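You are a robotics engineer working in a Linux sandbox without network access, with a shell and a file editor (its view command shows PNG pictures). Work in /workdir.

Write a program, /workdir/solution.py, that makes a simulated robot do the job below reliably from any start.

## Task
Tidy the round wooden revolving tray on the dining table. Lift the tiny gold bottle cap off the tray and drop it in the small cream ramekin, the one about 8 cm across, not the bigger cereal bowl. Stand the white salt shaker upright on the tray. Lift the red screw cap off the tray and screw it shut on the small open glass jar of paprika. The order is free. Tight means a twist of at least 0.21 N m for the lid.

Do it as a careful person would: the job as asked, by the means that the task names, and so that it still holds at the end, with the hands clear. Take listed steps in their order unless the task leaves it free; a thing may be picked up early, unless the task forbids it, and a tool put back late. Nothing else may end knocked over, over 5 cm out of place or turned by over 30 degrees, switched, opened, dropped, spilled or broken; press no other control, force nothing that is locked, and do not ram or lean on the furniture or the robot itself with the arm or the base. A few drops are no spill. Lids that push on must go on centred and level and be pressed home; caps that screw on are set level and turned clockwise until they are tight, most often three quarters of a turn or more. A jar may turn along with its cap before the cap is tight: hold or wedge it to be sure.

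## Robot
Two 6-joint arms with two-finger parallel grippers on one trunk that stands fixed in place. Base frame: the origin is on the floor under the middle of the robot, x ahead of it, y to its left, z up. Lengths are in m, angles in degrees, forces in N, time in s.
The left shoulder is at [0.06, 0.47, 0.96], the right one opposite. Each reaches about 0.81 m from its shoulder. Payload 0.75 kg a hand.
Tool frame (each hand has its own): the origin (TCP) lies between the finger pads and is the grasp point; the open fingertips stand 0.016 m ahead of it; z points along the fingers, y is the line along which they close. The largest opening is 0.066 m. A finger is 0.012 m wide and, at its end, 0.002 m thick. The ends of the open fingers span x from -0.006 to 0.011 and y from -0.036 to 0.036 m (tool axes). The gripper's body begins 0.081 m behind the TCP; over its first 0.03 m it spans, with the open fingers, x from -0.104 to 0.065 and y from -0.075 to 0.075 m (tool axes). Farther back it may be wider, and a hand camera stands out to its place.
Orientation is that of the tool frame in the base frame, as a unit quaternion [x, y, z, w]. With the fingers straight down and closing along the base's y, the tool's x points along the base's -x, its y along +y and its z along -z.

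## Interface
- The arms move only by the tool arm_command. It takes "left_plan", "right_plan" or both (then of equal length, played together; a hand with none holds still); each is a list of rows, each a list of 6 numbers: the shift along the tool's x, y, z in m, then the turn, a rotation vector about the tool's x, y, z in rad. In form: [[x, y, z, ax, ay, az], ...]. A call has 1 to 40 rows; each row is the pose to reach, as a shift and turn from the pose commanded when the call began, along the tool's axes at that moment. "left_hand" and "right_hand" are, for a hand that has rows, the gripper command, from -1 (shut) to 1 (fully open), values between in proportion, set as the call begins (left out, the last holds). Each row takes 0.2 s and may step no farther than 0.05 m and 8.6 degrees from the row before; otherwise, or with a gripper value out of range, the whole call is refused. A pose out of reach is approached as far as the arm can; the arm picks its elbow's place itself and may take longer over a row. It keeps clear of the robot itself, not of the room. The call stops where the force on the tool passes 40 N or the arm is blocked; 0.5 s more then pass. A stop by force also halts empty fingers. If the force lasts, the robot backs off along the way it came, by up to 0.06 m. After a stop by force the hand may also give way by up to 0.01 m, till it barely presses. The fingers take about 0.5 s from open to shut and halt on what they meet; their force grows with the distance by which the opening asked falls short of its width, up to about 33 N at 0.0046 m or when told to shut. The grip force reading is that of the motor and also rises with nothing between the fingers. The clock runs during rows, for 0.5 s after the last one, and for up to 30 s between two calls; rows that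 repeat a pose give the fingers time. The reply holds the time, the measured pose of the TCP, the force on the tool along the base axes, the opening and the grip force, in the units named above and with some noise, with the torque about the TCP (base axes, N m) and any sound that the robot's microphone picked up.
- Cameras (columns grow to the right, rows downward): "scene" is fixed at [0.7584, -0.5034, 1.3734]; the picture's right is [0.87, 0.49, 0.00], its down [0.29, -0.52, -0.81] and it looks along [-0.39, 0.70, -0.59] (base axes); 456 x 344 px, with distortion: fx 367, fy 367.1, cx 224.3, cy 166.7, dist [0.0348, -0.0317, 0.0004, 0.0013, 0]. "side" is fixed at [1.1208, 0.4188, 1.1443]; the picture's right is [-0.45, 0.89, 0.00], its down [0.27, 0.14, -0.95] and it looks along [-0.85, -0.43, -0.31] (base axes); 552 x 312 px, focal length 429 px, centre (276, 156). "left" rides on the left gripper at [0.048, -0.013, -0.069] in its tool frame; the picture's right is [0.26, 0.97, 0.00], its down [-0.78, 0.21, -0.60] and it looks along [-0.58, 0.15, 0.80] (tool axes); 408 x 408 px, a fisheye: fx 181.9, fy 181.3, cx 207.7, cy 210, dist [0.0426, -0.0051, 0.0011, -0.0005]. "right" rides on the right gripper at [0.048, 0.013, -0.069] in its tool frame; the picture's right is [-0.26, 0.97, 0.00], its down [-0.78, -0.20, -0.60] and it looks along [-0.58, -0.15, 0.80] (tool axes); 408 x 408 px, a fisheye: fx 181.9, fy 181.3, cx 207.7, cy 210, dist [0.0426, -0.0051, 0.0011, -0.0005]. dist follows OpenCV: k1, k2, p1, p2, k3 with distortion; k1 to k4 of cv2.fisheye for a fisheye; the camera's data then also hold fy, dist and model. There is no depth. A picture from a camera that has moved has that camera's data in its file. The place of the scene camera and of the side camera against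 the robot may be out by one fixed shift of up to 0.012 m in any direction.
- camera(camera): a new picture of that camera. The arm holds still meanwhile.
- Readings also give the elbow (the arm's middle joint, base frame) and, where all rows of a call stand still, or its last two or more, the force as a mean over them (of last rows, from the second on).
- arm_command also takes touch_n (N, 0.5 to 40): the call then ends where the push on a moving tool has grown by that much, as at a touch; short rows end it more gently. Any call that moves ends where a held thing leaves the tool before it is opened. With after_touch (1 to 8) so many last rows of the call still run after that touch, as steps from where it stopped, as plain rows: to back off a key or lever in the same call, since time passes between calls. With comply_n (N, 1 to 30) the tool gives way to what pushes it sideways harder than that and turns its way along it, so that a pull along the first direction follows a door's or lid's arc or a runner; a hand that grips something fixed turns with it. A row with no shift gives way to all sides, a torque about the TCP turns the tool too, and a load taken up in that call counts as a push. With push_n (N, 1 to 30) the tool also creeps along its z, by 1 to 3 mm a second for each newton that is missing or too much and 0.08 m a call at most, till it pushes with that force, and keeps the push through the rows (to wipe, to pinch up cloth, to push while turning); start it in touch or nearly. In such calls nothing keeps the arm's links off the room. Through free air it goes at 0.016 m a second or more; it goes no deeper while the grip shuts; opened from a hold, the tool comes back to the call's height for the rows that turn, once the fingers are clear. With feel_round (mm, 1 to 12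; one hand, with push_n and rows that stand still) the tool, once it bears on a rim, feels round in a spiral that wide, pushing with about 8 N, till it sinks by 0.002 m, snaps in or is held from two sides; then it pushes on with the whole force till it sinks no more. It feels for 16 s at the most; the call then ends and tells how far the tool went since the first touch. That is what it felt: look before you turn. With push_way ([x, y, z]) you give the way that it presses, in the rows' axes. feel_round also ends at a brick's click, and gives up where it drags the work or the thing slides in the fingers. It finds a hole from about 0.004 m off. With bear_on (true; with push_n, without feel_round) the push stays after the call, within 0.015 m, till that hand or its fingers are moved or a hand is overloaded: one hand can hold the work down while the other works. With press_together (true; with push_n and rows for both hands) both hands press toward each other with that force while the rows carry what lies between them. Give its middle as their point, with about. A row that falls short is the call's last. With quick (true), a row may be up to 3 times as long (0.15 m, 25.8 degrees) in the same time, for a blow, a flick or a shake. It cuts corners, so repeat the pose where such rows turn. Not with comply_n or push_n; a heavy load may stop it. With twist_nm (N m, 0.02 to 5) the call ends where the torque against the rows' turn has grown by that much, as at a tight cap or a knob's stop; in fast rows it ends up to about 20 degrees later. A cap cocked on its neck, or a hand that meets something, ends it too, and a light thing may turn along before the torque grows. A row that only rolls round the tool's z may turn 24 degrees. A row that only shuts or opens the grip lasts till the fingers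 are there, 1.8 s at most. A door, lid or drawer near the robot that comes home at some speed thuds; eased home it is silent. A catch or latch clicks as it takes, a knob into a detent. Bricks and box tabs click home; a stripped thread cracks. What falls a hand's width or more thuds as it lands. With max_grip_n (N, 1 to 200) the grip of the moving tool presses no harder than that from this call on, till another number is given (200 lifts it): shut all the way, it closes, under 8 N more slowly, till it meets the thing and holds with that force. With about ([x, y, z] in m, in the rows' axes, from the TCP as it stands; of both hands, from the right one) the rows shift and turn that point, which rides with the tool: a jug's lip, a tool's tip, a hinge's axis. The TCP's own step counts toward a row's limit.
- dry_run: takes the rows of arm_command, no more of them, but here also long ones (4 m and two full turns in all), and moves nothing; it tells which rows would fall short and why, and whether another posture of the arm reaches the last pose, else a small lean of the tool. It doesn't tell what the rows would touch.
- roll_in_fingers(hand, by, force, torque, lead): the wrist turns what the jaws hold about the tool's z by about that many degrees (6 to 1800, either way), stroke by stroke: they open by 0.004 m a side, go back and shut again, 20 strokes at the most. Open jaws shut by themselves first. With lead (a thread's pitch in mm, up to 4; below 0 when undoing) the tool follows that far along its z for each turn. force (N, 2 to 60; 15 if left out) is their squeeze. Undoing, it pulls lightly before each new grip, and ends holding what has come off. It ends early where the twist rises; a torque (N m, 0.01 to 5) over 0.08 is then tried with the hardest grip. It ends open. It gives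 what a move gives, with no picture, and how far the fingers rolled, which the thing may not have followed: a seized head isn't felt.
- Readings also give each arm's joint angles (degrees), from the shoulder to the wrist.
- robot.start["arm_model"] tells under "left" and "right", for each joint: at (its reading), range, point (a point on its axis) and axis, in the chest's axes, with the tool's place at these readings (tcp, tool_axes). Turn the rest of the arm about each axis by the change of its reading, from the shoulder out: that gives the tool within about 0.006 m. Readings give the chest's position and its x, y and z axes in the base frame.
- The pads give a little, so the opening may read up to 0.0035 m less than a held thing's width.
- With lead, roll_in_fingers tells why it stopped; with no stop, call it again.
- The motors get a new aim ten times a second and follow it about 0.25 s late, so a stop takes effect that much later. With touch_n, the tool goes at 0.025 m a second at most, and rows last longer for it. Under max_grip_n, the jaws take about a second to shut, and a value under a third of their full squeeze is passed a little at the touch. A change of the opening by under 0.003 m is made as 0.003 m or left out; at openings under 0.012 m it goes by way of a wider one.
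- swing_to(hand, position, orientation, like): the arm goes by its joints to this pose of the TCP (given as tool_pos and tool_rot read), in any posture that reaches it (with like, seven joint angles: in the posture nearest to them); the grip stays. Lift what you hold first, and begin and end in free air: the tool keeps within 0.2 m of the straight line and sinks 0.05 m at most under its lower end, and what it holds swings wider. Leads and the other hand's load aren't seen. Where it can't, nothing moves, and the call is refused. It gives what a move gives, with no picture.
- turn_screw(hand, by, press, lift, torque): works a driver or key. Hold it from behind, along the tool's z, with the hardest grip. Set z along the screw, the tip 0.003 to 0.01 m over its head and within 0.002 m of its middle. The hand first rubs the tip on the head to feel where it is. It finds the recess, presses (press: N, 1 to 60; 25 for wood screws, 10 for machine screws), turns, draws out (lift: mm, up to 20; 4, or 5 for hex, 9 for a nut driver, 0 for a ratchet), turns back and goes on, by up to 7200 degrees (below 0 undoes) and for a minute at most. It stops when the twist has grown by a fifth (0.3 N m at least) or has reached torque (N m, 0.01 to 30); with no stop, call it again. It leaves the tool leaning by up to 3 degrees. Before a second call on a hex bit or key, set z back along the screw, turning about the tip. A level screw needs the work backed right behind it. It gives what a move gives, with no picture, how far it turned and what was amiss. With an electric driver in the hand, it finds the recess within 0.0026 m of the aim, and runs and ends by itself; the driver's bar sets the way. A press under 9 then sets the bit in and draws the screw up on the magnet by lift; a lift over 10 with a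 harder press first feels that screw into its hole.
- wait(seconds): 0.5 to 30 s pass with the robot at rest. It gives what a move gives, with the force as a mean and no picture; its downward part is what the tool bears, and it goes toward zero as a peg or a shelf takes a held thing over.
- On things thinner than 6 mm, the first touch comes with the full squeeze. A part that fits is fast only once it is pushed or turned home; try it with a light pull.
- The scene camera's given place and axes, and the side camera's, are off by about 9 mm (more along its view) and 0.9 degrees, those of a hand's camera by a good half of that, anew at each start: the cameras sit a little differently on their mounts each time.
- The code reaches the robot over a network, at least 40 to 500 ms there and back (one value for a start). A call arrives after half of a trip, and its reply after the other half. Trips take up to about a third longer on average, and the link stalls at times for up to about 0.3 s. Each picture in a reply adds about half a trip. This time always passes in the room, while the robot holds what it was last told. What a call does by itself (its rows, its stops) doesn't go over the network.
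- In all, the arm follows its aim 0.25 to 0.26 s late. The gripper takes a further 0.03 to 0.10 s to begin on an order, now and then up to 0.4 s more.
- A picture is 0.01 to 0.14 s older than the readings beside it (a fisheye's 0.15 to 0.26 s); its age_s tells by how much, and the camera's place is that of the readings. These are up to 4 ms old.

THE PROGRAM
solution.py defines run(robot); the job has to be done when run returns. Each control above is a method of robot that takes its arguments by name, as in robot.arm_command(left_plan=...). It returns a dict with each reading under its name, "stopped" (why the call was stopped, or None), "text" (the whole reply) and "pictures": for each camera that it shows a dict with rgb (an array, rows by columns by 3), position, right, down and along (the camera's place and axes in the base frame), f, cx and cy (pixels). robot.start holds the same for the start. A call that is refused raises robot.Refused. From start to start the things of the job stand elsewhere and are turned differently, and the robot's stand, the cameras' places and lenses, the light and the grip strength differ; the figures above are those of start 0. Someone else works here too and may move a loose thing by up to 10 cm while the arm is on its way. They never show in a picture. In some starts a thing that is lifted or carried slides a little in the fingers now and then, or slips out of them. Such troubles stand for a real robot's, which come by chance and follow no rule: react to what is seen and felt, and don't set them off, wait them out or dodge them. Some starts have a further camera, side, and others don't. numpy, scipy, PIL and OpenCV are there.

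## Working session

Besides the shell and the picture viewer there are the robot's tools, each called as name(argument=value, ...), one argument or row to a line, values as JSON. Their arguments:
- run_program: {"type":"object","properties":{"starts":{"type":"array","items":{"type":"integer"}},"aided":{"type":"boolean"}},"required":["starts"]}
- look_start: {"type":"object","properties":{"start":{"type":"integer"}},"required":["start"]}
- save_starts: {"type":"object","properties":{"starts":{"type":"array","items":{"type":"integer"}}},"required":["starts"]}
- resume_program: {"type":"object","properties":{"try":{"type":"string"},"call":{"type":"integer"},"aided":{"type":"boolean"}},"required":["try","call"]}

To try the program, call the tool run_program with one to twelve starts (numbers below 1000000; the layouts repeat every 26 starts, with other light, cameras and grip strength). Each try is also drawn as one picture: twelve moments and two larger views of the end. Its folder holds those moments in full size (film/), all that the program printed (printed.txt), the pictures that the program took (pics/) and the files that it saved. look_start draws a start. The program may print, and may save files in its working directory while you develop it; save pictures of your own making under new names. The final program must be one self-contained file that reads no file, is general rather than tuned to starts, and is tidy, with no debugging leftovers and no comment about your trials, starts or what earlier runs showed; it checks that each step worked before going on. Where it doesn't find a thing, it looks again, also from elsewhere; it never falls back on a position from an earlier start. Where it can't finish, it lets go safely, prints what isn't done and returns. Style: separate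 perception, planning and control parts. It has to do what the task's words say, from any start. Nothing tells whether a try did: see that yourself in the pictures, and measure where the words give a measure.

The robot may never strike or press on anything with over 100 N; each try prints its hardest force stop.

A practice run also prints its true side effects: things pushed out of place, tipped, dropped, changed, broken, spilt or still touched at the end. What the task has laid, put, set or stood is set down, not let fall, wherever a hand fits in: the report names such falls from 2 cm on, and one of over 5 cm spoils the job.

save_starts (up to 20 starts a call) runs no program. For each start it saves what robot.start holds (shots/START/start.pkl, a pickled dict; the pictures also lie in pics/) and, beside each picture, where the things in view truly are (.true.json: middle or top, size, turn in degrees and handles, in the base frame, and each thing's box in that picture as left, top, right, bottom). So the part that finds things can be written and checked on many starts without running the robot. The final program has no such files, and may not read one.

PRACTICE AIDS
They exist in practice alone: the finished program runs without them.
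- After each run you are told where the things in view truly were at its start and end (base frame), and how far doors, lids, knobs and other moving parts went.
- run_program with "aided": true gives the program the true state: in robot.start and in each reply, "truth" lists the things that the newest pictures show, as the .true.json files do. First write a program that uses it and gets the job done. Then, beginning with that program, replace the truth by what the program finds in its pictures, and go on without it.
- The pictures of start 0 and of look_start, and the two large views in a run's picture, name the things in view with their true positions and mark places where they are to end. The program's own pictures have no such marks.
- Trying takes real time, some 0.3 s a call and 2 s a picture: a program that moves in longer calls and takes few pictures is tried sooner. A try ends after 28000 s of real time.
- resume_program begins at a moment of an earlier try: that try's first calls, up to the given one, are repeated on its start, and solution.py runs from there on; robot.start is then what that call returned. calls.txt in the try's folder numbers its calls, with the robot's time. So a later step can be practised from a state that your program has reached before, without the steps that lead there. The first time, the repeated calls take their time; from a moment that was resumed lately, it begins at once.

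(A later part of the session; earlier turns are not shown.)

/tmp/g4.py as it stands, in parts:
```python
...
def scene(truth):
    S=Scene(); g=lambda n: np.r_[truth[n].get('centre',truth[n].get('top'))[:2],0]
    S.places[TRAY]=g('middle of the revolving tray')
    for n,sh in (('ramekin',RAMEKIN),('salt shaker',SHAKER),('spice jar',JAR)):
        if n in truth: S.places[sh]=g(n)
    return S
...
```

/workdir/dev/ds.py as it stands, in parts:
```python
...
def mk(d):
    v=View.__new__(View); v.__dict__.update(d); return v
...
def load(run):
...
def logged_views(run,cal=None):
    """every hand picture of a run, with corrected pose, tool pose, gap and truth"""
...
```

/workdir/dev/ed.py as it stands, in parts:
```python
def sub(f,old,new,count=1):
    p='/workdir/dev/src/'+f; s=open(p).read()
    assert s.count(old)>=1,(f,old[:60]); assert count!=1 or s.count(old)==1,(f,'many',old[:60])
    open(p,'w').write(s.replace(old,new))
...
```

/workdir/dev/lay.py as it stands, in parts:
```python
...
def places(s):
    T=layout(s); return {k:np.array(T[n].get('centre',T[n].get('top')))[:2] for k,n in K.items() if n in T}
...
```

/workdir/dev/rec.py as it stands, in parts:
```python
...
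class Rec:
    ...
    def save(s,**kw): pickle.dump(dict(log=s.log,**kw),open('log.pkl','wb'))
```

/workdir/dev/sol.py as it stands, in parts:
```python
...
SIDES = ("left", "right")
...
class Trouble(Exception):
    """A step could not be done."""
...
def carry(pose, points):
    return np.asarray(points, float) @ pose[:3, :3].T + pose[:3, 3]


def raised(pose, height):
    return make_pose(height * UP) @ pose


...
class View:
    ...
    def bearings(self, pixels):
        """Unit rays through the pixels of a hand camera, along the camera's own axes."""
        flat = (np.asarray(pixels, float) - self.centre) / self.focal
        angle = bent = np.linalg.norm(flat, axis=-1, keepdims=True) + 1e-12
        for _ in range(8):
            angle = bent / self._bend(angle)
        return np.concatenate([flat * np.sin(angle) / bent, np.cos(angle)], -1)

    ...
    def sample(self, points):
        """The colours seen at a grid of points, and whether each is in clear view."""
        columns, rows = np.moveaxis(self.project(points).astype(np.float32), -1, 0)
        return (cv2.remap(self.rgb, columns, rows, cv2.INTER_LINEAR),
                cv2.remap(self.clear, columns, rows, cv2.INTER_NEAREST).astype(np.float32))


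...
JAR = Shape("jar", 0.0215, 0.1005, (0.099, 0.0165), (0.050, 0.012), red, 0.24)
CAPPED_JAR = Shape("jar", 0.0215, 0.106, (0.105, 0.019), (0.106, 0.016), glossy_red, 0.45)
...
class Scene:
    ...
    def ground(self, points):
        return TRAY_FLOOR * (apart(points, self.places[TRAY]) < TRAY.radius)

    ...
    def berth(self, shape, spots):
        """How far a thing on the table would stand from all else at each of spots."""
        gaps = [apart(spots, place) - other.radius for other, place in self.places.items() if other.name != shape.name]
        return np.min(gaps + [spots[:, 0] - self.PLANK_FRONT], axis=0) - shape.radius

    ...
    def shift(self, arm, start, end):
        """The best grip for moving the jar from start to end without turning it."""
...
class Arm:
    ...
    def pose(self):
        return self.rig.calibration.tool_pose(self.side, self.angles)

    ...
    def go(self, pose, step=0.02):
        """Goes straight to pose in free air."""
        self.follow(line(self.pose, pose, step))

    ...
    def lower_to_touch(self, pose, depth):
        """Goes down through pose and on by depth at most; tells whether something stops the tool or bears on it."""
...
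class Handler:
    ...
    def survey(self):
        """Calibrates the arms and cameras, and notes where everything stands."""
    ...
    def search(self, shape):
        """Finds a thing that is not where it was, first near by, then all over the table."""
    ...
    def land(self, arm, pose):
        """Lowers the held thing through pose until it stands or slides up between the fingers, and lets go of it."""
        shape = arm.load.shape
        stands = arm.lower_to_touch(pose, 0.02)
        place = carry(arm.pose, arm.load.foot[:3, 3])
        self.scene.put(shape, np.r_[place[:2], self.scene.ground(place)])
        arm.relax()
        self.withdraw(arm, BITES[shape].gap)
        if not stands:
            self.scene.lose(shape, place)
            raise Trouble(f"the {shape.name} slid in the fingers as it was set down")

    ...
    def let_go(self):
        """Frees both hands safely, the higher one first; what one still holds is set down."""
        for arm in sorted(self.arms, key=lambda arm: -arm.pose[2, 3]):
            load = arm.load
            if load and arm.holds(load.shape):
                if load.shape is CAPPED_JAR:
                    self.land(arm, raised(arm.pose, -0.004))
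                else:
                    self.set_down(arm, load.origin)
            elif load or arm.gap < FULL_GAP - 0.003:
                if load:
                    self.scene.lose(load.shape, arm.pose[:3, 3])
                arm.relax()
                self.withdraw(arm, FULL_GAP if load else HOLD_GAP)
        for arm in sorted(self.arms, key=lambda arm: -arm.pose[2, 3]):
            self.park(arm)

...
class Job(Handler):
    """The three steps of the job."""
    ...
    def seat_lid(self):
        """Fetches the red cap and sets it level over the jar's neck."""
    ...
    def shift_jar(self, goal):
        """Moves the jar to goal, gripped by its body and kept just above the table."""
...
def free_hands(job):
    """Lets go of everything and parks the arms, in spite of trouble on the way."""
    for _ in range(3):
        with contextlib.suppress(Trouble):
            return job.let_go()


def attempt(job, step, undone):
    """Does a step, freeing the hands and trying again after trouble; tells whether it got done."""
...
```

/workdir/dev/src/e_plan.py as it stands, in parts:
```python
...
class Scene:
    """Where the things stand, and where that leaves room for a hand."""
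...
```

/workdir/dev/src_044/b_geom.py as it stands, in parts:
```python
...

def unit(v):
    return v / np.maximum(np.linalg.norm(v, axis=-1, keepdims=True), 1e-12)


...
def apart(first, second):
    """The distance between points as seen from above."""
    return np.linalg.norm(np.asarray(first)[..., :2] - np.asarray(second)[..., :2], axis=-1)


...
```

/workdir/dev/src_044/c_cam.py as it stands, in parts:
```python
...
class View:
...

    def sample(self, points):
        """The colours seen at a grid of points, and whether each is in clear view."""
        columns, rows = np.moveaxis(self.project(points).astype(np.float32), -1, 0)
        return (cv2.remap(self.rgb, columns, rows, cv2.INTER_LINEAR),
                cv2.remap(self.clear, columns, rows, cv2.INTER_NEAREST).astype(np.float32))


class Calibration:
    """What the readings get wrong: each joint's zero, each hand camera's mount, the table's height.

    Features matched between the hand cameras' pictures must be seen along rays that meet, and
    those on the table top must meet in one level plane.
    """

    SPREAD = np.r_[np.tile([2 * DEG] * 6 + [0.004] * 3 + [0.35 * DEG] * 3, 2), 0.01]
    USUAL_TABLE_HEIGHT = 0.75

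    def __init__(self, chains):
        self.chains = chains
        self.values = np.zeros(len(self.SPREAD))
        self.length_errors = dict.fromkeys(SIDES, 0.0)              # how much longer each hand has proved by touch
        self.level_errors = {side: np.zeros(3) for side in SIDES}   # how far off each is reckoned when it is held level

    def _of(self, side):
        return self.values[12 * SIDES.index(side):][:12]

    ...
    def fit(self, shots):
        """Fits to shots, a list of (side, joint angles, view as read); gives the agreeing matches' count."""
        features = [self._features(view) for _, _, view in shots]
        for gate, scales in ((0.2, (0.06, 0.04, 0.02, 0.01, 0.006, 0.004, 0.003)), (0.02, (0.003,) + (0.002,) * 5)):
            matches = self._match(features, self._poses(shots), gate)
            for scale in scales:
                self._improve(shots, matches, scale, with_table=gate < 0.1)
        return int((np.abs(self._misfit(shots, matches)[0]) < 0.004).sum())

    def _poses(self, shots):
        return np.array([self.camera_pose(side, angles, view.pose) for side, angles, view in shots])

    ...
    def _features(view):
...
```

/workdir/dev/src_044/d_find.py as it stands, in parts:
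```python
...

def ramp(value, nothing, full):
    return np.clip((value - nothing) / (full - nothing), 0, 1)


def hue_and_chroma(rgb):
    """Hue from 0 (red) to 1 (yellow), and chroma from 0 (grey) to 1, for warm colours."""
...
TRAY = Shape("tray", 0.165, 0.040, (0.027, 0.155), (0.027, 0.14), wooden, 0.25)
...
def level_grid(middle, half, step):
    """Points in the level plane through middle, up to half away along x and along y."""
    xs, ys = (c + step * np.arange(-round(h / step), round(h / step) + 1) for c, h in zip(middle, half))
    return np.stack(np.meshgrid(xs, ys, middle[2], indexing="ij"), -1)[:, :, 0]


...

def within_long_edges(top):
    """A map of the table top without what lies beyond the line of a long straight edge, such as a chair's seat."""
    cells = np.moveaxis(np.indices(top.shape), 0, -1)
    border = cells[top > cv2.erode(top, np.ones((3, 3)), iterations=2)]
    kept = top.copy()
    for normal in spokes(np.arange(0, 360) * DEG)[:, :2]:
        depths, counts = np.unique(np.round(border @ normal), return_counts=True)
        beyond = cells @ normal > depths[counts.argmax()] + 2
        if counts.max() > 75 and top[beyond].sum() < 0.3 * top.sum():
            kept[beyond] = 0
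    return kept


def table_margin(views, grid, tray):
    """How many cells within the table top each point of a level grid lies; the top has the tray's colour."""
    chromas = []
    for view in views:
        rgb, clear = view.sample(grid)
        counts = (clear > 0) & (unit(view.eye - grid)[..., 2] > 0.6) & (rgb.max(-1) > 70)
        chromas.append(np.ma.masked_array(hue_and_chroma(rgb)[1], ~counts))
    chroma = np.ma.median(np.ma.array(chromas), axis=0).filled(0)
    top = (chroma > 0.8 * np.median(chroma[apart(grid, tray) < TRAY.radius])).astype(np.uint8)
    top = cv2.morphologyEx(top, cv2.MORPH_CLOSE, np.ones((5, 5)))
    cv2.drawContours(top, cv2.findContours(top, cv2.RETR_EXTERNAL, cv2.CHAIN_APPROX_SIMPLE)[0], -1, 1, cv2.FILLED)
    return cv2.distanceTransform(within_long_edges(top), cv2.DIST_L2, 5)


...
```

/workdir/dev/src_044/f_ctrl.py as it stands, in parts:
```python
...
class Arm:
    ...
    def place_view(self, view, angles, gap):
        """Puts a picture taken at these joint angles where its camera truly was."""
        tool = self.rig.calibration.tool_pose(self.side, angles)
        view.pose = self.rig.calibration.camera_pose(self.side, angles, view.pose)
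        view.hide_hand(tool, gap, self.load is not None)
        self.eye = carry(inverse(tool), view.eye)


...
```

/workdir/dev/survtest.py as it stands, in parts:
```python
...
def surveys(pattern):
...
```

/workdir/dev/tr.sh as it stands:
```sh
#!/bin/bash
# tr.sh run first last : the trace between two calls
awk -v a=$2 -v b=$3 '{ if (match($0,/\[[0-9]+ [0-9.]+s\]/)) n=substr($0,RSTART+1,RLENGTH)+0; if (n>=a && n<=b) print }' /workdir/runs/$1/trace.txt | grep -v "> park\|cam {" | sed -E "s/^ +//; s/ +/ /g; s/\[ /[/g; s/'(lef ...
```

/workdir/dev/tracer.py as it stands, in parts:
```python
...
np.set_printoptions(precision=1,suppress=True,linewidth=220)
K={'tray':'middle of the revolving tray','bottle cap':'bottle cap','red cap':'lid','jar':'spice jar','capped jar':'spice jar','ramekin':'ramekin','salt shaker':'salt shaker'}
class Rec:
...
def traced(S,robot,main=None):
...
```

save_starts(
  starts=[1000,1001,1002,1003,1004,1005,1006,1007,1008,1009,1010,1011,1012,1013,1014,1015,1016,1017,1018,1019],
)

```text
shots/1000: start.pkl, pics/000_scene.true.json, pics/000_right.true.json, pics/000_left.true.json, pics/000_side.true.json
shots/1001: start.pkl, pics/000_scene.true.json, pics/000_right.true.json, pics/000_left.true.json, pics/000_side.true.json
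shots/1002: start.pkl, pics/000_scene.true.json, pics/000_right.true.json, pics/000_left.true.json, pics/000_side.true.json
shots/1003: start.pkl, pics/000_scene.true.json, pics/000_right.true.json, pics/000_left.true.json, pics/000_side.true.json
shots/1004: start.pkl, pics/000_scene.true.json, pics/000_right.true.json, pics/000_left.true.json, pics/000_side.true.json
shots/1005: start.pkl, pics/000_scene.true.json, pics/000_right.true.json, pics/000_left.true.json, pics/000_side.true.json
shots/1006: start.pkl, pics/000_scene.true.json, pics/000_right.true.json, pics/000_left.true.json, pics/000_side.true.json
shots/1007: start.pkl, pics/000_scene.true.json, pics/000_right.true.json, pics/000_left.true.json, pics/000_side.true.json
shots/1008: start.pkl, pics/000_scene.true.json, pics/000_right.true.json, pics/000_left.true.json, pics/000_side.true.json
shots/1009: start.pkl, pics/000_scene.true.json, pics/000_right.true.json, pics/000_left.true.json, pics/000_side.true.json
shots/1010: start.pkl, pics/000_scene.true.json, pics/000_right.true.json, pics/000_left.true.json, pics/000_side.true.json
shots/1011: start.pkl, pics/000_scene.true.json, pics/000_right.true.json, pics/000_left.true.json, pics/000_side.true.json
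shots/1012: start.pkl, pics/000_scene.true.json, pics/000_right.true.json, pics/000_left.true.json, pics/000_side.true.json
shots/1013: start.pkl, pics/000_scene.true.json, pics/000_right.true.json, pics/000_left.true.json, pics/000_side.true.json
shots/1014: start.pkl, pics/000_scene.true.json, pics/000_right.true.json, pics/000_left.true.json, pics/000_side.true.json
shots/1015: start.pkl, pics/000_scene.true.json, pics/000_right.true.json, pics/000_left.true.json, pics/000_side.true.json
shots/1016: start.pkl, pics/000_scene.true.json, pics/000_right.true.json, pics/000_left.true.json, pics/000_side.true.json
shots/1017: start.pkl, pics/000_scene.true.json, pics/000_right.true.json, pics/000_left.true.json, pics/000_side.true.json
shots/1018: start.pkl, pics/000_scene.true.json, pics/000_right.true.json, pics/000_left.true.json, pics/000_side.true.json
shots/1019: start.pkl, pics/000_scene.true.json, pics/000_right.true.json, pics/000_left.true.json, pics/000_side.true.json
```

```bash
cd /workdir; ls shots | wc -l; ls -d runs/* | sed 's/.*start//' | sort -un | wc -l; df -h /workdir /tmp | tail -2
```

```text
60
107
/dev/vda        252G   11G   71G  14% /
/dev/vda        252G   11G   71G  14% /
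```

```bash
cd /workdir; cat > /tmp/cast2.py <<'E'
import glob,re,numpy as np,cv2
from PIL import Image
files={}
for f in glob.glob('/workdir/shots/*/pics/000_*.png')+glob.glob('/workdir/runs/*/pics/000_*.png'):
    m=re.search(r'(\d+)/pics/000_(left|right|scene|side).png',f)
    if m: files[int(m[1]),m[2]]=f
for cam in ('left','right','scene','side'):
    K=sorted(k for k in files if k[1]==cam); I=[np.array(Image.open(files[k]).convert('RGB')).astype(float) for k in K]
    if cam in('left','right'):
        hi=np.percentile(np.array([i.max(-1) for i in I]),95,axis=0); yy,xx=np.indices((408,408)); m=(hi<110)&(np.hypot(yy-210,xx-207)<175)&(yy<330)
        F=np.array([i[m].mean(0) for i in I])
    else: F=np.array([i.mean((0,1)) for i in I])
    L=np.log(F[:,[0,2]]/F[:,1:2]); med=np.median(L,0); d=np.linalg.norm(L-med,axis=1)
    print(cam,len(K),'median',med.round(2),'dist pct',np.percentile(d,(50,90,95,98,100)).round(2),'bright',np.percentile([i.mean() for i in I],(0,5,50,95,100)).round())
    for k in np.argsort(-d)[:5]: print('   ',K[k],(L[k]-med).round(2),F[k].round(),round(I[k].mean()))
E
python3 /tmp/cast2.py
```

```text
left 152 median [ 0.16 -0.08] dist pct [0.06 0.12 0.14 0.17 0.26] bright [ 70.  73.  86. 104. 119.]
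    (1010, 'left') [ 0.24 -0.11] [51. 34. 29.] 89
    (199, 'left') [ 0.16 -0.13] [54. 39. 32.] 73
    (197, 'left') [ 0.15 -0.09] [59. 43. 36.] 94
    (53, 'left') [ 0.11 -0.13] [76. 58. 48.] 100
    (23, 'left') [ 0.15 -0.05] [50. 37. 32.] 90
right 152 median [ 0.18 -0.1 ] dist pct [0.06 0.14 0.18 0.28 0.55] bright [ 69.  79.  93. 111. 137.]
    (229, 'right') [ 0.44 -0.33] [51. 27. 18.] 83
    (11, 'right') [-0.32  0.17] [49. 57. 61.] 107
    (116, 'right') [ 0.19 -0.22] [137.  95.  69.] 95
    (14, 'right') [-0.21  0.19] [70. 72. 79.] 117
    (150, 'right') [ 0.15 -0.18] [51. 37. 28.] 81
scene 152 median [ 0.26 -0.25] dist pct [0.05 0.11 0.12 0.15 0.16] bright [ 81.  89. 107. 128. 140.]
    (199, 'scene') [ 0.11 -0.12] [118.  81.  56.] 85
    (209, 'scene') [-0.1   0.12] [151. 129. 113.] 131
    (1010, 'scene') [ 0.12 -0.09] [122.  84.  59.] 88
    (16, 'scene') [ 0.09 -0.12] [141.  99.  68.] 103
    (198, 'scene') [-0.07  0.12] [122. 101.  89.] 104
side 152 median [ 0.29 -0.28] dist pct [0.05 0.12 0.15 0.17 0.21] bright [ 69.  86. 102. 122. 143.]
    (5, 'side') [ 0.09 -0.19] [123.  84.  53.] 87
    (182, 'side') [ 0.07 -0.17] [133.  93.  59.] 95
    (135, 'side') [ 0.08 -0.16] [165. 114.  73.] 117
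    (74, 'side') [-0.14  0.1 ] [117. 101.  84.] 101
    (176, 'side') [-0.08  0.14] [136. 110.  96.] 114
```

```bash
cd /workdir; ls -d runs/*_start11 runs/*_start14 runs/*_start116 runs/*start150 2>/dev/null | tr '\n' ' '; rm -f /tmp/v.png; python3 -c "
from PIL import Image; import glob
def f(n,k):
    d=(sorted(glob.glob('runs/*_start%d'%n)) or ['shots/%d'%n])[-1]; p=sorted(glob.glob(d+'/pics/*_right.png')); return p[min(k,len(p)-1)]
fs=[f(n,k) for k in (0,3) for n in (229,11,14,116,150)]; print(fs)
o=Image.new('RGB',(300*5,600))
for i,m in enumerate(fs): o.paste(Image.open(m).convert('RGB').resize((300,300)),(300*(i%5),300*(i//5)))
o.save('/tmp/v.png')"; cat runs/045_start229/pics/000_right.json | head -c 900
```

```text
runs/026_start11 runs/032_start116 runs/033_start150 ['runs/045_start229/pics/000_right.png', 'runs/026_start11/pics/000_right.png', 'shots/14/pics/000_right.png', 'runs/032_start116/pics/000_right.png', 'runs/033_start150/pics/000_right.png', 'runs/045_start229/pics/010_right.png', 'runs/026_start11/pics/010_right.png', 'shots/14/pics/000_right.png', 'runs/032_start116/pics/010_right.png', 'runs/033_start150/pics/010_right.png']
{"position": [0.2412, 0.0348, 1.0448], "right": [0.2533, 0.9673, -0.0142], "down": [0.7801, -0.1955, 0.5943], "along": [0.5721, -0.1617, -0.8041], "f": 181.9, "cx": 207.7, "cy": 210.0, "fy": 181.3, "dist": [0.0426, -0.0051, 0.0011, -0.0005], "model": "fisheye", "age_s": 0.22}
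```

View /tmp/v.png

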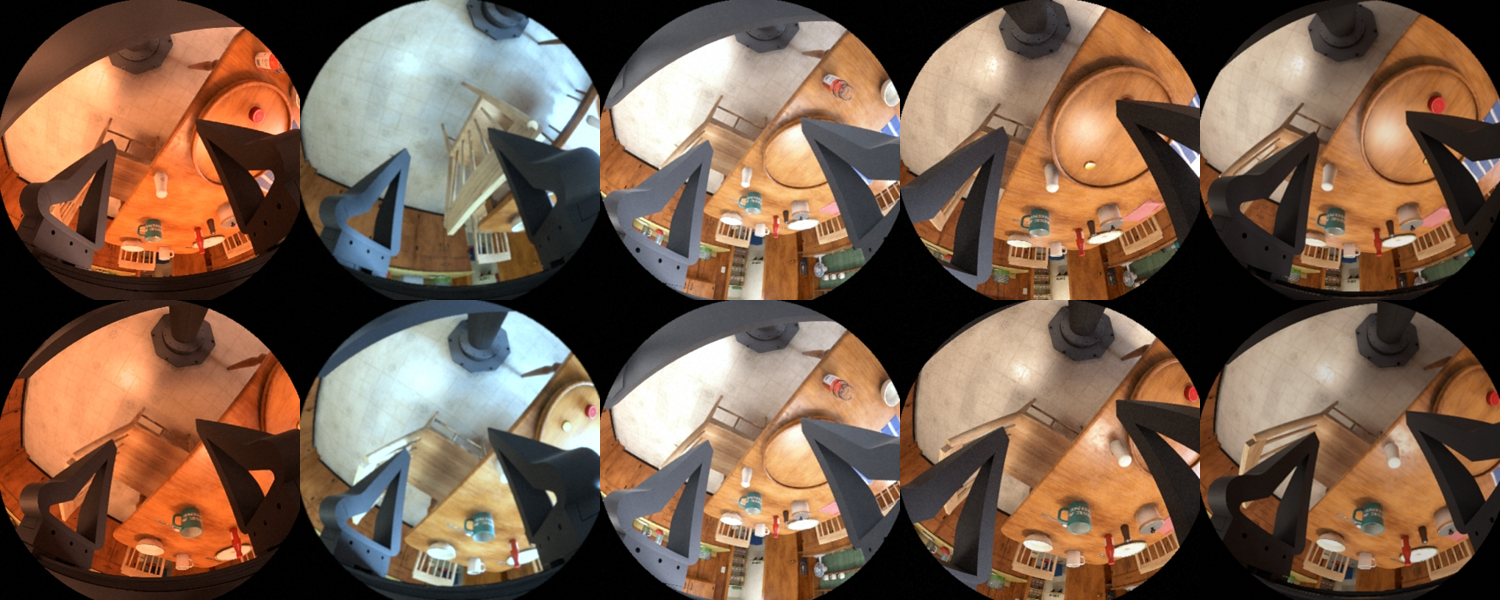

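```bash
cd /workdir; cat > /tmp/cast3.py <<'E'
import sys; sys.path.insert(0,'/workdir/dev')
from ds import *
def finger(v):
    P=np.array([(x,m*(v.gap/2+y),z) for m in (1,-1) for z in np.arange(-0.04,-0.004,0.002) for x in np.linspace(0.006,0.006-0.2*z,3) for y in (0.002,0.004,0.006)])
    rgb=v.sample(carry(v.tool,P)[None])[0][0].astype(float); return P,rgb
if __name__=='__main__':
  for run in sys.argv[1:]:
    V=logged_views(run)
    for s in SIDES:
        L=[];
        for v in V:
            if v.side!=s: continue
            rays=v.bearings(np.moveaxis(np.indices((408,408))[::-1],0,-1)[::3,::3])
            m=(v.clear[::3,::3]==0)&(rays[...,2]>0.55)&(rays@v.pose[:3,:3].T@v.tool[:3,2]>0.3); p=v.rgb[::3,::3][m].astype(float)
            p=p[p.max(1)<np.percentile(p.max(1),60)].mean(0); L.append((v.call,*np.log(p[[0,2]]/p[1])))
        L=np.array(L); a=L[L[:,0]<37,1:]; b=L[L[:,0]>=37,1:]
        print(run,s,'survey',a.mean(0),a.std(0),'later',b.mean(0) if len(b) else '',b.std(0) if len(b) else '','max dev',np.abs(L[:,1:]-a.mean(0)).max(0))
E
python3 /tmp/cast3.py 045_start229 026_start11 045_start228 045_start175 045_start176 045_start227 032_start117 040_start198
```

```text
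045_start229 left survey [ 0.1  -0.01] [0.05 0.05] later [ 0.11 -0.02] [0.05 0.05] max dev [0.15 0.11]
045_start229 right survey [ 0.6  -0.44] [0.03 0.03] later [ 0.61 -0.45] [0.05 0.05] max dev [0.12 0.12]
026_start11 left survey [ 0.14 -0.01] [0.07 0.06] later [ 0.16 -0.01] [0.03 0.03] max dev [0.12 0.13]
026_start11 right survey [-0.13  0.06] [0.02 0.01] later [-0.09  0.05] [0.03 0.02] max dev [0.09 0.04]
045_start228 left survey [ 0.3  -0.13] [0.04 0.03] later [ 0.37 -0.18] [0.04 0.03] max dev [0.15 0.12]
045_start228 right survey [ 0.11 -0.06] [0.03 0.02] later [ 0.2  -0.18] [0.03 0.06] max dev [0.12 0.18]
045_start175 left survey [ 0.17 -0.08] [0.02 0.02] later [ 0.21 -0.11] [0.02 0.01] max dev [0.09 0.05]
045_start175 right survey [ 0.25 -0.19] [0.02 0.01] later [ 0.28 -0.22] [0.04 0.04] max dev [0.1  0.11]
045_start176 left survey [ 0.17 -0.01] [0.03 0.04] later [ 0.23 -0.04] [0.04 0.03] max dev [0.14 0.08]
045_start176 right survey [ 0.07 -0.01] [0.04 0.03] later [ 0.15 -0.07] [0.03 0.04] max dev [0.11 0.12]
045_start227 left survey [ 0.13 -0.07] [0.02 0.03] later [ 0.17 -0.1 ] [0.03 0.02] max dev [0.08 0.06]
045_start227 right survey [ 0.19 -0.15] [0.03 0.03] later [ 0.26 -0.2 ] [0.06 0.06] max dev [0.15 0.18]
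032_start117 left survey [ 0.18 -0.09] [0.02 0.02] later [ 0.21 -0.12] [0.02 0.01] max dev [0.06 0.04]
032_start117 right survey [ 0.28 -0.18] [0.02 0.02] later [ 0.34 -0.24] [0.05 0.06] max dev [0.14 0.16]
040_start198 left survey [0.09 0.04] [0.02 0.01] later [0.11 0.01] [0.02 0.  ] max dev [0.06 0.03]
040_start198 right survey [ 0.18 -0.04] [0.03 0.02] later [ 0.21 -0.07] [0.03 0.02] max dev [0.08 0.07]
```

```bash
cd /workdir; dev/tr.sh 045_start215 196 240 150 | grep -v "stays\|ramekin) ->" | head -70; python3 - <<'E'
import pickle
L=pickle.load(open('/workdir/runs/045_start215/log.pkl','rb'))['log']
print([t for n,k,r in L[215:240] for t in r.get('truth') or [] if t['name']=='salt shaker'][-1])
E
```

```text
[196 322.2s] arm3 l p[307.9 471.1 326.8] t-0 y-0 l-0 F[11 0 3] T-0.00 g65.6 
[197 326.4s] arm17 r p[644.2 -111.6 174.7] t42 y0 l0 F[-22 -14 0] T0.00 g65.9 
= best_place(salt shaker) -> ([640. -113. 0.] 0.829) err [-3. 0.]
= best_side_place(salt shaker [646. -112. 0.] 0.125) -> ([628. -121. 0.] 0.519)
[199 328.8s] arm3 r p[639.4 -112.5 170.6] t41 y-0 l-0 F[28 15 -2] T-0.07 g65.9 
[200 330.1s] arm3 r p[636.8 -112.4 169.6] t42 y-0 l0 F[26 16 -2] T0.07 g65.9 
= best_place(salt shaker) -> ([641. -113. 0.] 0.809) err [-2. 0.]
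= best_side_place(salt shaker [640. -113. 0.] 0.125) -> ([640. -116. 0.] 0.522)
= approach -> Choice(52 right t42 y0)
> straddle_tall(right salt shaker P[639.9 -113.7 59.5])
[202 332.8s] arm6 r p[615.1 -128.5 115. ] t42 y0 l-0 F[21 12 -5] T-0.12 g65.9 
[204 334.8s] arm4 r p[625.2 -122.6 95.3] t43 y-0 l-0 F[-18 -11 3] T-0.06 g65.9 
[206 336.6s] arm3 r p[633.7 -117.9 77.4] t42 y-0 l-0 F[-20 -12 3] T-0.11 g65.9 
[208 338.5s] arm3 r p[637.8 -114.8 67.3] t42 y0 l0 F[-18 -10 5] T0.10 g65.9 
[209 339.9s] arm3 r p[640.2 -113.5 59.4] t42 y0 l0 F[-19 -10 5] T0.04 g65.9 
[210 341.5s] arm2 {h: -1.0} r p[640.9 -113.7 59.5] t42 y0 l-0 F[-21 -12 4] T0.11 g31.0 
= pick -> Choice(52 right t42 y0)
= fetch -> Choice(52 right t42 y0)
> set_down(right [477.5 104.6 27. ])
> bring(right P[476.7 103.6 86.5])
[211 343.3s] arm4 r p[641.1 -115. 74.5] t42 y0 l-0 F[0 0 -11] T0.02 g31.0 
[212 346.0s] arm6 r p[605.3 -49.2 124.4] t42 y0 l-0 F[-9 -6 -2] T0.10 g0.0 STOP stopped in row 6 (right hand): the held thing left the tool; the comma
TROUBLE in bring(right P[476.7 103.6 86.5]): a move was stopped (stopped in row 6 (right hand): the held thing left the tool; the commanded pose is no
> let_go()
[213 347.0s] arm1 r p[606.5 -48.8 126.1] t43 y0 l-0 F[2 2 -9] T-0.06 g0.0 
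[214 348.6s] arm2 {h: 1.0} r p[607. -48.2 128.7] t43 y1 l-0 F[8 8 -7] T0.05 g65.9 
[215 350.4s] arm5 r p[586.7 -65.3 203.1] t45 y1 l-1 F[21 16 -2] T-0.10 g65.9 
[216 354.2s] arm15 r p[318.1 -464.4 334.4] t4 y0 l1 F[13 2 5] T-0.03 g65.9 
[217 355.6s] arm3 r p[309.2 -470.3 325.3] t-0 y0 l1 F[0 0 4] T0.05 g65.9 
> stand_shaker()
> look_round(tray)
[218 359.1s] arm13 l p[497.8 135.4 195. ] t0 y1 l0 F[-21 17 -6] T-0.03 g65.6 
= best_place(tray) -> ([501. 138. 0.] 0.460) err [0. 3.]
= look_round -> True
> fetch(salt shaker 72)
> search(salt shaker)
> look_round(salt shaker)
[220 363.4s] arm14 l p[322.8 461.4 327.1] t-0 y0 l-0 F[13 -2 5] T0.05 g65.6 
[221 364.8s] arm3 l p[311.8 469.1 328. ] t-0 y0 l-0 F[11 -1 5] T-0.03 g65.6 
[222 368.8s] arm16 r p[604.6 -44.8 196.9] t39 y-0 l-0 F[-24 -19 -3] T-0.08 g65.9 
= best_place(salt shaker) -> ([625.3 -62.2 0. ] 0.528) err [-61.7 -5.2]
= best_side_place(salt shaker [605.3 -49.2 0. ] 0.160) -> ([698.3 -60.2 0. ] 0.785)
TROUBLE in look_round(salt shaker): the salt shaker has fallen over
> let_go()
[224 373.8s] arm17 r p[323.8 -464.2 333.7] t3 y-0 l1 F[13 1 4] T-0.02 g65.9 
[225 375.2s] arm3 r p[308. -469.7 329.8] t1 y0 l1 F[13 1 5] T0.03 g65.9 
> stand_shaker()
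> look_round(tray)
[226 378.6s] arm13 l p[498.8 138.4 204.4] t1 y-0 l0 F[-22 18 -6] T-0.02 g65.6 
= best_place(tray) -> ([501. 137. 0.] 0.456) err [0. 2.]
= look_round -> True
> right_shaker()
> search(salt shaker)
> look_round(salt shaker)
[228 382.7s] arm13 l p[320.9 462. 332.4] t-0 y0 l-0 F[11 -2 6] T0.05 g65.6 
[229 384.1s] arm3 l p[309.9 470.8 330.9] t-0 y-0 l-0 F[12 -1 7] T-0.06 g65.6 
[230 388.3s] arm17 r p[642.4 -94.3 194.4] t38 y-0 l-0 F[-26 -16 -3] T-0.04 g65.9 
= best_place(salt shaker) -> ([635.3 -72.2 0. ] 0.485) err [-51.7 -15.2]
= best_side_place(salt shaker [698.3 -60.2 0. ] 0.160) -> ([698.3 -60.2 0. ] 0.799)
= look_round -> True
> pick(salt shaker)
> approach(salt shaker)
> choose([698.3 -60.2 0. ])
= rescue(left [698.3 -60.2 0. ]) -> None
= rescue(right [698.3 -60.2 0. ]) -> None
TROUBLE in approach(salt shaker): no hand gets at the salt shaker
> let_go()
[232 393.4s] arm17 r p[318.6 -468.8 331.2] t1 y0 l1 F[12 1 4] T-0.04 g65.9 
[233 394.8s] arm3 r p[310.4 -471.6 330. ] t0 y1 l1 F[12 -2 4] T0.03 g65.9 
> stand_shaker()
{'name': 'salt shaker', 'centre': [0.687, -0.057, 0.768], 'size': [0.042, 0.042, 0.082], 'yaw': 73.0, 'tilt': 95, 'foot_top_z': [0.737, 0.799]}
```

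```bash
cd /workdir; cat > /tmp/e3.py <<'E'
from ed import *
# ramp moves to geometry helpers
sub('d_find.py','''def ramp(value, nothing, full):
    return np.clip((value - nothing) / (full - nothing), 0, 1)


''','')
s=open('/workdir/dev/src/b_geom.py').read(); print(s[:900])
sub('b_geom.py','def unit(','''def ramp(value, nothing, full):
    return np.clip((value - nothing) / (full - nothing), 0, 1)


def unit(''')
sub('c_cam.py','''    def sample(self, points):''','''    def balance(self, gains):
        """Scales the colours; one that was too bright for the camera stays the brightest."""
        scaled = self.rgb * gains
        self.rgb = np.where(self.rgb > 250, scaled.max(-1, keepdims=True), scaled).clip(0, 255).astype(np.uint8)

    def sample(self, points):''')
sub('c_cam.py','''"""What the readings get wrong: each joint's zero, each hand camera's mount, the table's height.''','''"""What the readings get wrong: each joint's zero, each hand camera's mount and colours, the table's height.''')
sub('c_cam.py','''    USUAL_TABLE_HEIGHT = 0.75
''','''    USUAL_TABLE_HEIGHT = 0.75
    FINGER_TINT = np.array([1.18, 1.0, 0.92])    # dark grey in warm light
''')
sub('c_cam.py','''        self.length_errors = dict''','''        self.gains = dict.fromkeys(SIDES, 1.0)                      # of each hand camera's colours
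        self.length_errors = dict''')
sub('c_cam.py','''        features = [self._features(view) for _, _, view in shots]
''','''        self.gains = {side: self._gains([view.rgb for own, _, view in shots if own == side]) for side in SIDES}
        features = [self._features(view) for _, _, view in shots]
''')
sub('c_cam.py','''    def _poses(self, shots):''','''    def _gains(self, pictures):
        """What undoes a strong colour cast in one camera's pictures; the fingers are what stays dark in them all."""
        brightest = np.max(pictures, axis=(0, 3))
        fingers = np.mean(pictures, axis=0)[(brightest > 20) & (brightest < 120)].mean(0)
        cast = np.log(fingers / fingers[1] / self.FINGER_TINT)
        return np.exp(-cast * ramp(np.linalg.norm(cast), 0.1, 0.25))

    def _poses(self, shots):''')
sub('f_ctrl.py','''"""Puts a picture taken at these joint angles where its camera truly was."""
''','''"""Puts a picture taken at these joint angles where its camera truly was, and into true colours."""
        view.balance(self.rig.calibration.gains[self.side])
''')
sub('d_find.py','''def within_long_edges(top):
    """A map of the table top without what lies beyond the line of a long straight edge, such as a chair's seat."""''','''def within_long_edges(top, tray):
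    """A map of the table top without what a long straight edge parts from the tray's map, such as a chair's seat."""''')
sub('d_find.py','''        if counts.max() > 75 and top[beyond].sum() < 0.3 * top.sum():''','''        if counts.max() > 75 and tray[beyond].sum() < 0.2 * tray.sum() and top[beyond].sum() < 0.3 * top.sum():''')
sub('d_find.py','''    chroma = np.ma.median(np.ma.array(chromas), axis=0).filled(0)
    top = (chroma > 0.8 * np.median(chroma[apart(grid, tray) < TRAY.radius])).astype(np.uint8)''','''    chroma, on_tray = np.ma.median(np.ma.array(chromas), axis=0).filled(0), apart(grid, tray) < TRAY.radius
    top = (chroma > 0.8 * np.median(chroma[on_tray])).astype(np.uint8)''')
sub('d_find.py','within_long_edges(top), cv2','within_long_edges(top, on_tray), cv2')
E
PYTHONPATH=/workdir/dev:$PYTHONPATH python3 /tmp/e3.py; dev/build.sh
cat > /tmp/map2.py <<'E'
import sys; sys.path.insert(0,'/workdir/dev')
from ds import *
from PIL import Image
S=pickle.load(open('/tmp/surveys.pkl','rb'))
for run in ('026_start11',):
    S.append(dict(run=run,views=[dict(v.__dict__) for v in logged_views(run) if v.call<37]))
cal=Calibration({}); grid=level_grid(Scene.MIDDLE,Scene.HALF,0.005); tiles=[]
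for r in S:
    V=[mk(v) for v in r['views']]; T=np.r_[V[-1].truth['middle of the revolving tray']['top'][:2],0]
    G={s:cal._gains([v.rgb for v in V if v.side==s]) for s in SIDES}
    for v in V: v.balance(G[v.side])
    if max(np.abs(np.log(G[s])).max() for s in SIDES)>0.05: print(r['run'],G)
    m=table_margin(V,grid,T)*0.005; rg=[]
    for view in V:
        rgb,clear=view.sample(grid[::2,::2]); c=(clear>0)&(unit(view.eye-grid[::2,::2])[...,2]>0.6); rg.append(np.ma.masked_array(rgb,~np.dstack([c]*3)))
    o=np.ma.median(np.ma.array(rg),axis=0).filled(0).astype(np.uint8); k=m[::2,::2]>0.0345; o[k]=o[k]*0.5+(0,120,0)
    o=cv2.resize(o,None,fx=1.5,fy=1.5); cv2.putText(o,r['run'].split('start')[1],(2,12),0,0.45,(0,0,255),1); tiles.append(o)
while len(tiles)%9: tiles.append(tiles[0]*0)
Image.fromarray(np.vstack([np.hstack(tiles[i:i+9]) for i in range(0,len(tiles),9)])).save('/tmp/map.png')
E
rm -f /tmp/map.png; time python3 /tmp/map2.py
```

```text
# ======================================================================================
# Geometry
# ======================================================================================

def unit(v):
    return v / np.maximum(np.linalg.norm(v, axis=-1, keepdims=True), 1e-12)


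def wrap(angle):
    return (angle + np.pi) % (2 * np.pi) - np.pi


def turn(rotvec):
    return cv2.Rodrigues(np.asarray(rotvec, float))[0]


def rotvec_of(matrix):
    return Rotation.from_matrix(matrix).as_rotvec()


def make_pose(position, rotation=np.eye(3)):
    pose = np.eye(4)
    pose[:3, :3], pose[:3, 3] = rotation, position
    return pose


def inverse(pose):
    return make_pose(-pose[:3, :3].T @ pose[:3, 3], pose[:3, :3].T)


def carry(pose, points):
    return np.asarray(points, float) @ pose[:3, :3].T + pose[:3, 3]


def raised(pose, height):
    return make_pose(height * UP) @ pose


def apart(f
045_start229 {'left': array([1., 1., 1.]), 'right': array([0.66, 1.  , 1.4 ])}
026_start11 {'left': array([1., 1., 1.]), 'right': array([1.38, 1.  , 0.86])}
real	0m37.915s
user	0m36.112s
sys	0m1.967s
```

View /tmp/map.png

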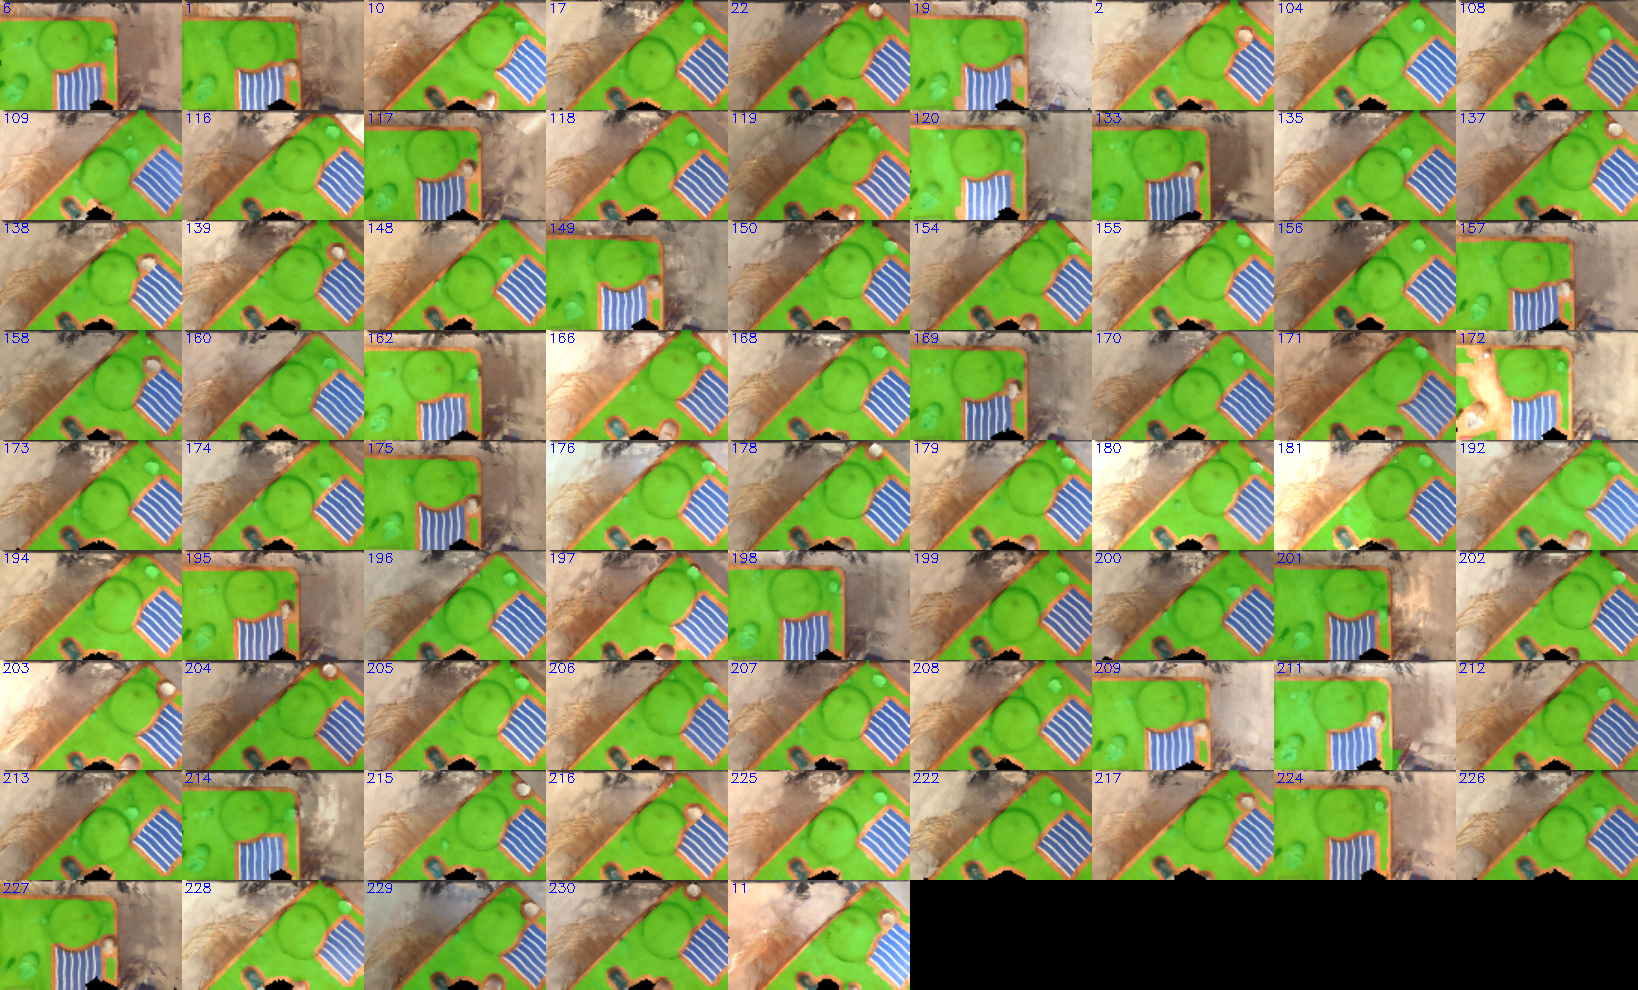

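```bash
cd /workdir; cat > /tmp/e4.py <<'E'
from ed import *
sub('g_job.py','''        shape = arm.load.shape
        stands = arm.lower_to_touch(pose, 0.02)
        place = carry(arm.pose, arm.load.foot[:3, 3])
''','''        shape, above = arm.load.shape, arm.pose
        stands = arm.lower_to_touch(pose, 0.02)
        place = carry(arm.pose, arm.load.foot[:3, 3])
        if not (stands or self.scene.ground(place) or apart(place, arm.load.origin) < 0.02):
            self.scene.standing_room = self.scene.standing_room[apart(self.scene.standing_room, place) > 0.08]
            arm.go(raised(above, 0.01))
            raise Trouble(f"the {shape.name} met nothing where the table top was thought to be")
''')
sub('g_job.py','''                if load.shape is CAPPED_JAR:
                    self.land''','''                if load.shape is CAPPED_JAR and (apart(self.scene.standing_room, arm.pose[:3, 3]) < 0.015).any():
                    self.land''')
E
PYTHONPATH=/workdir/dev:$PYTHONPATH python3 /tmp/e4.py; dev/build.sh; grep -n "def apart" -A4 dev/sol.py; grep -n "load = \|load=" dev/src/g_job.py
cat > dev/exp6.py <<'E'
"""dev: makes the table map wrong on purpose, to try the way back with the jar"""
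import sys; sys.path.insert(0,'/workdir/dev')
import sol as S, tracer, numpy as np
from sol import *
def main(rec):
    job=Job(rec); job.survey(); sc=job.scene; T=sc.places[TRAY]
    job.seat_lid(); good=sc.standing_room
    g=level_grid(Scene.MIDDLE,Scene.HALF,0.01).reshape(-1,3); g=g[(apart(g[:,None],good).min(1)>0.09)&(g[:,0]<0.45)&(sc.berth(JAR,g)>0.02)]
    jar=sc.places[CAPPED_JAR]; bad=next(p for p in sorted(g,key=lambda p: apart(p,jar)) if any(sc.shift(a,jar,p) for a in job.arms))
    sc.standing_room=np.vstack([good,bad]); print('bad',bad)
    try: job.shift_jar(bad)
    except Trouble as t: print(t); free_hands(job)
    attempt(job,job.close_jar,'jar'); attempt(job,job.restore_jar,'back'); free_hands(job)
def run(robot): tracer.traced(S,robot,main)
E
cp dev/exp6.py solution.py
```

```text
71:def apart(first, second):
72-    """The distance between points as seen from above."""
73-    return np.linalg.norm(np.asarray(first)[..., :2] - np.asarray(second)[..., :2], axis=-1)
74-
75-
217:        arm.load = Load(shape, place, stance(arm, pose)[3], wrist_bends(arm, pose),
251:        arm.load = None
288:            load = arm.load
442:                arm.load = arm.load._replace(hang=hang, foot=foot)
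553:        arm.load = Load.of(arm, arm.pose, LID, foot)._replace(origin=self.lid_origin)
588:        arm.load = None
626:            arm.load = Load.of(arm, pose, form, place)
```

run_program(
  starts=[229,231],
  aided=true,
)

```text
start 229: the program ran to its end; ended at 393 s after 266 calls; force stops 0; side effects: none; picture: runs/047_start229/film.png
truly, at the start (base frame, m): bottle cap middle [0.503, 0.219, 0.78], turned -23.0 degrees; ramekin middle [0.348, 0.447, 0.77], turned 45.0 degrees; salt shaker middle [0.528, -0.03, 0.791], turned -116.0 degrees; middle of the revolving tray top [0.467, 0.24, 0.777], turned 45.0 degrees; spice jar middle [0.257, 0.298, 0.8], turned -88.0 degrees; lid middle [0.382, 0.255, 0.786], turned 45.0 degrees; revolving tray top middle [0.467, 0.24, 0.772], turned to -0.0 degrees (shut 0.0, open 360.0); blue dish cloth middle [0.656, 0.474, 0.751], its own corners [[0.878, 0.483, 0.751], [0.655, 0.687, 0.752], [0.445, 0.467, 0.751], [0.669, 0.263, 0.751]], 100% lying open
truly, at the end (base frame, m): bottle cap middle [0.505, 0.221, 0.78], turned -19.0 degrees; ramekin middle [0.348, 0.447, 0.77], turned 45.0 degrees; salt shaker middle [0.528, -0.03, 0.791], turned -116.0 degrees; middle of the revolving tray top [0.467, 0.24, 0.777], turned 48.0 degrees; spice jar middle [0.258, 0.298, 0.8], turned -117.0 degrees; lid middle [0.258, 0.298, 0.845], turned 102.0 degrees; revolving tray top middle [0.467, 0.24, 0.772], turned to 3.3 degrees (shut 0.0, open 360.0)
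truly, parts that move: revolving tray top turns from 0 (shut) to 360 (open) degrees: -0 at the start, -0 to 3.3 on the way, 3.3 at the end
bad [0.2 0.2 0. ]
[114] T: the jar met nothing where the table top was thought to be
the jar met nothing where the table top was thought to be
calls 267 pics 46 time 393

start 231: the program ran to its end; ended at 217 s after 155 calls; force stops 0; side effects: spice jar is still touched; picture: runs/047_start231/film.png
truly, at the start (base frame, m): bottle cap middle [0.488, 0.284, 0.78], turned -149.0 degrees; ramekin middle [0.318, 0.39, 0.77], turned 67.0 degrees; salt shaker middle [0.568, -0.067, 0.791], turned -108.0 degrees; middle of the revolving tray top [0.476, 0.16, 0.777], turned 45.0 degrees; spice jar middle [0.219, 0.329, 0.8], turned 161.0 degrees; lid middle [0.391, 0.175, 0.786], turned 45.0 degrees; revolving tray top middle [0.476, 0.16, 0.772], turned to -0.0 degrees (shut 0.0, open 360.0); blue dish cloth middle [0.621, 0.438, 0.751], its own corners [[0.843, 0.448, 0.751], [0.62, 0.652, 0.752], [0.41, 0.432, 0.751], [0.633, 0.227, 0.751]], 100% lying open
truly, at the end (base frame, m): bottle cap middle [0.486, 0.284, 0.78], turned -148.0 degrees; ramekin middle [0.318, 0.39, 0.77], turned 67.0 degrees; salt shaker middle [0.568, -0.067, 0.791], turned -108.0 degrees; middle of the revolving tray top [0.476, 0.16, 0.777], turned 46.0 degrees; spice jar middle [0.225, 0.489, 0.801], turned 159.0 degrees; lid middle [0.226, 0.489, 0.849], turned 43.0 degrees; blue dish cloth middle [0.621, 0.438, 0.751], its own corners [[0.843, 0.448, 0.751], [0.62, 0.652, 0.752], [0.41, 0.432, 0.751], [0.633, 0.227, 0.751]], 100% lying open; revolving tray top middle [0.476, 0.16, 0.772], turned to 0.8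 degrees (shut 0.0, open 360.0)
truly, parts that move: revolving tray top turns from 0 (shut) to 360 (open) degrees: -0 at the start, -0 to 1.2 on the way, 0.8 at the end
bad [0.2 0.5 0. ]
[101] T: a move was stopped (left hand out of reach, approached as far as the arm can)
a move was stopped (left hand out of reach, approached as far as the arm can)
[102] T: a move was stopped (left hand out of reach, approached as far as the arm can)
[103] T: a move was stopped (left hand out of reach, approached as far as the arm can)
[104] T: a move was stopped (left hand out of reach, approached as far as the arm can)
[105] T: a move was stopped (left hand out of reach, approached as far as the arm can)
[106] T: a move was stopped (left hand out of reach, approached as far as the arm can)
Not done: jar, because a hand finds no way to set down what it holds.
Not done: back, because a hand finds no way to set down what it holds.
calls 156 pics 30 time 217
```

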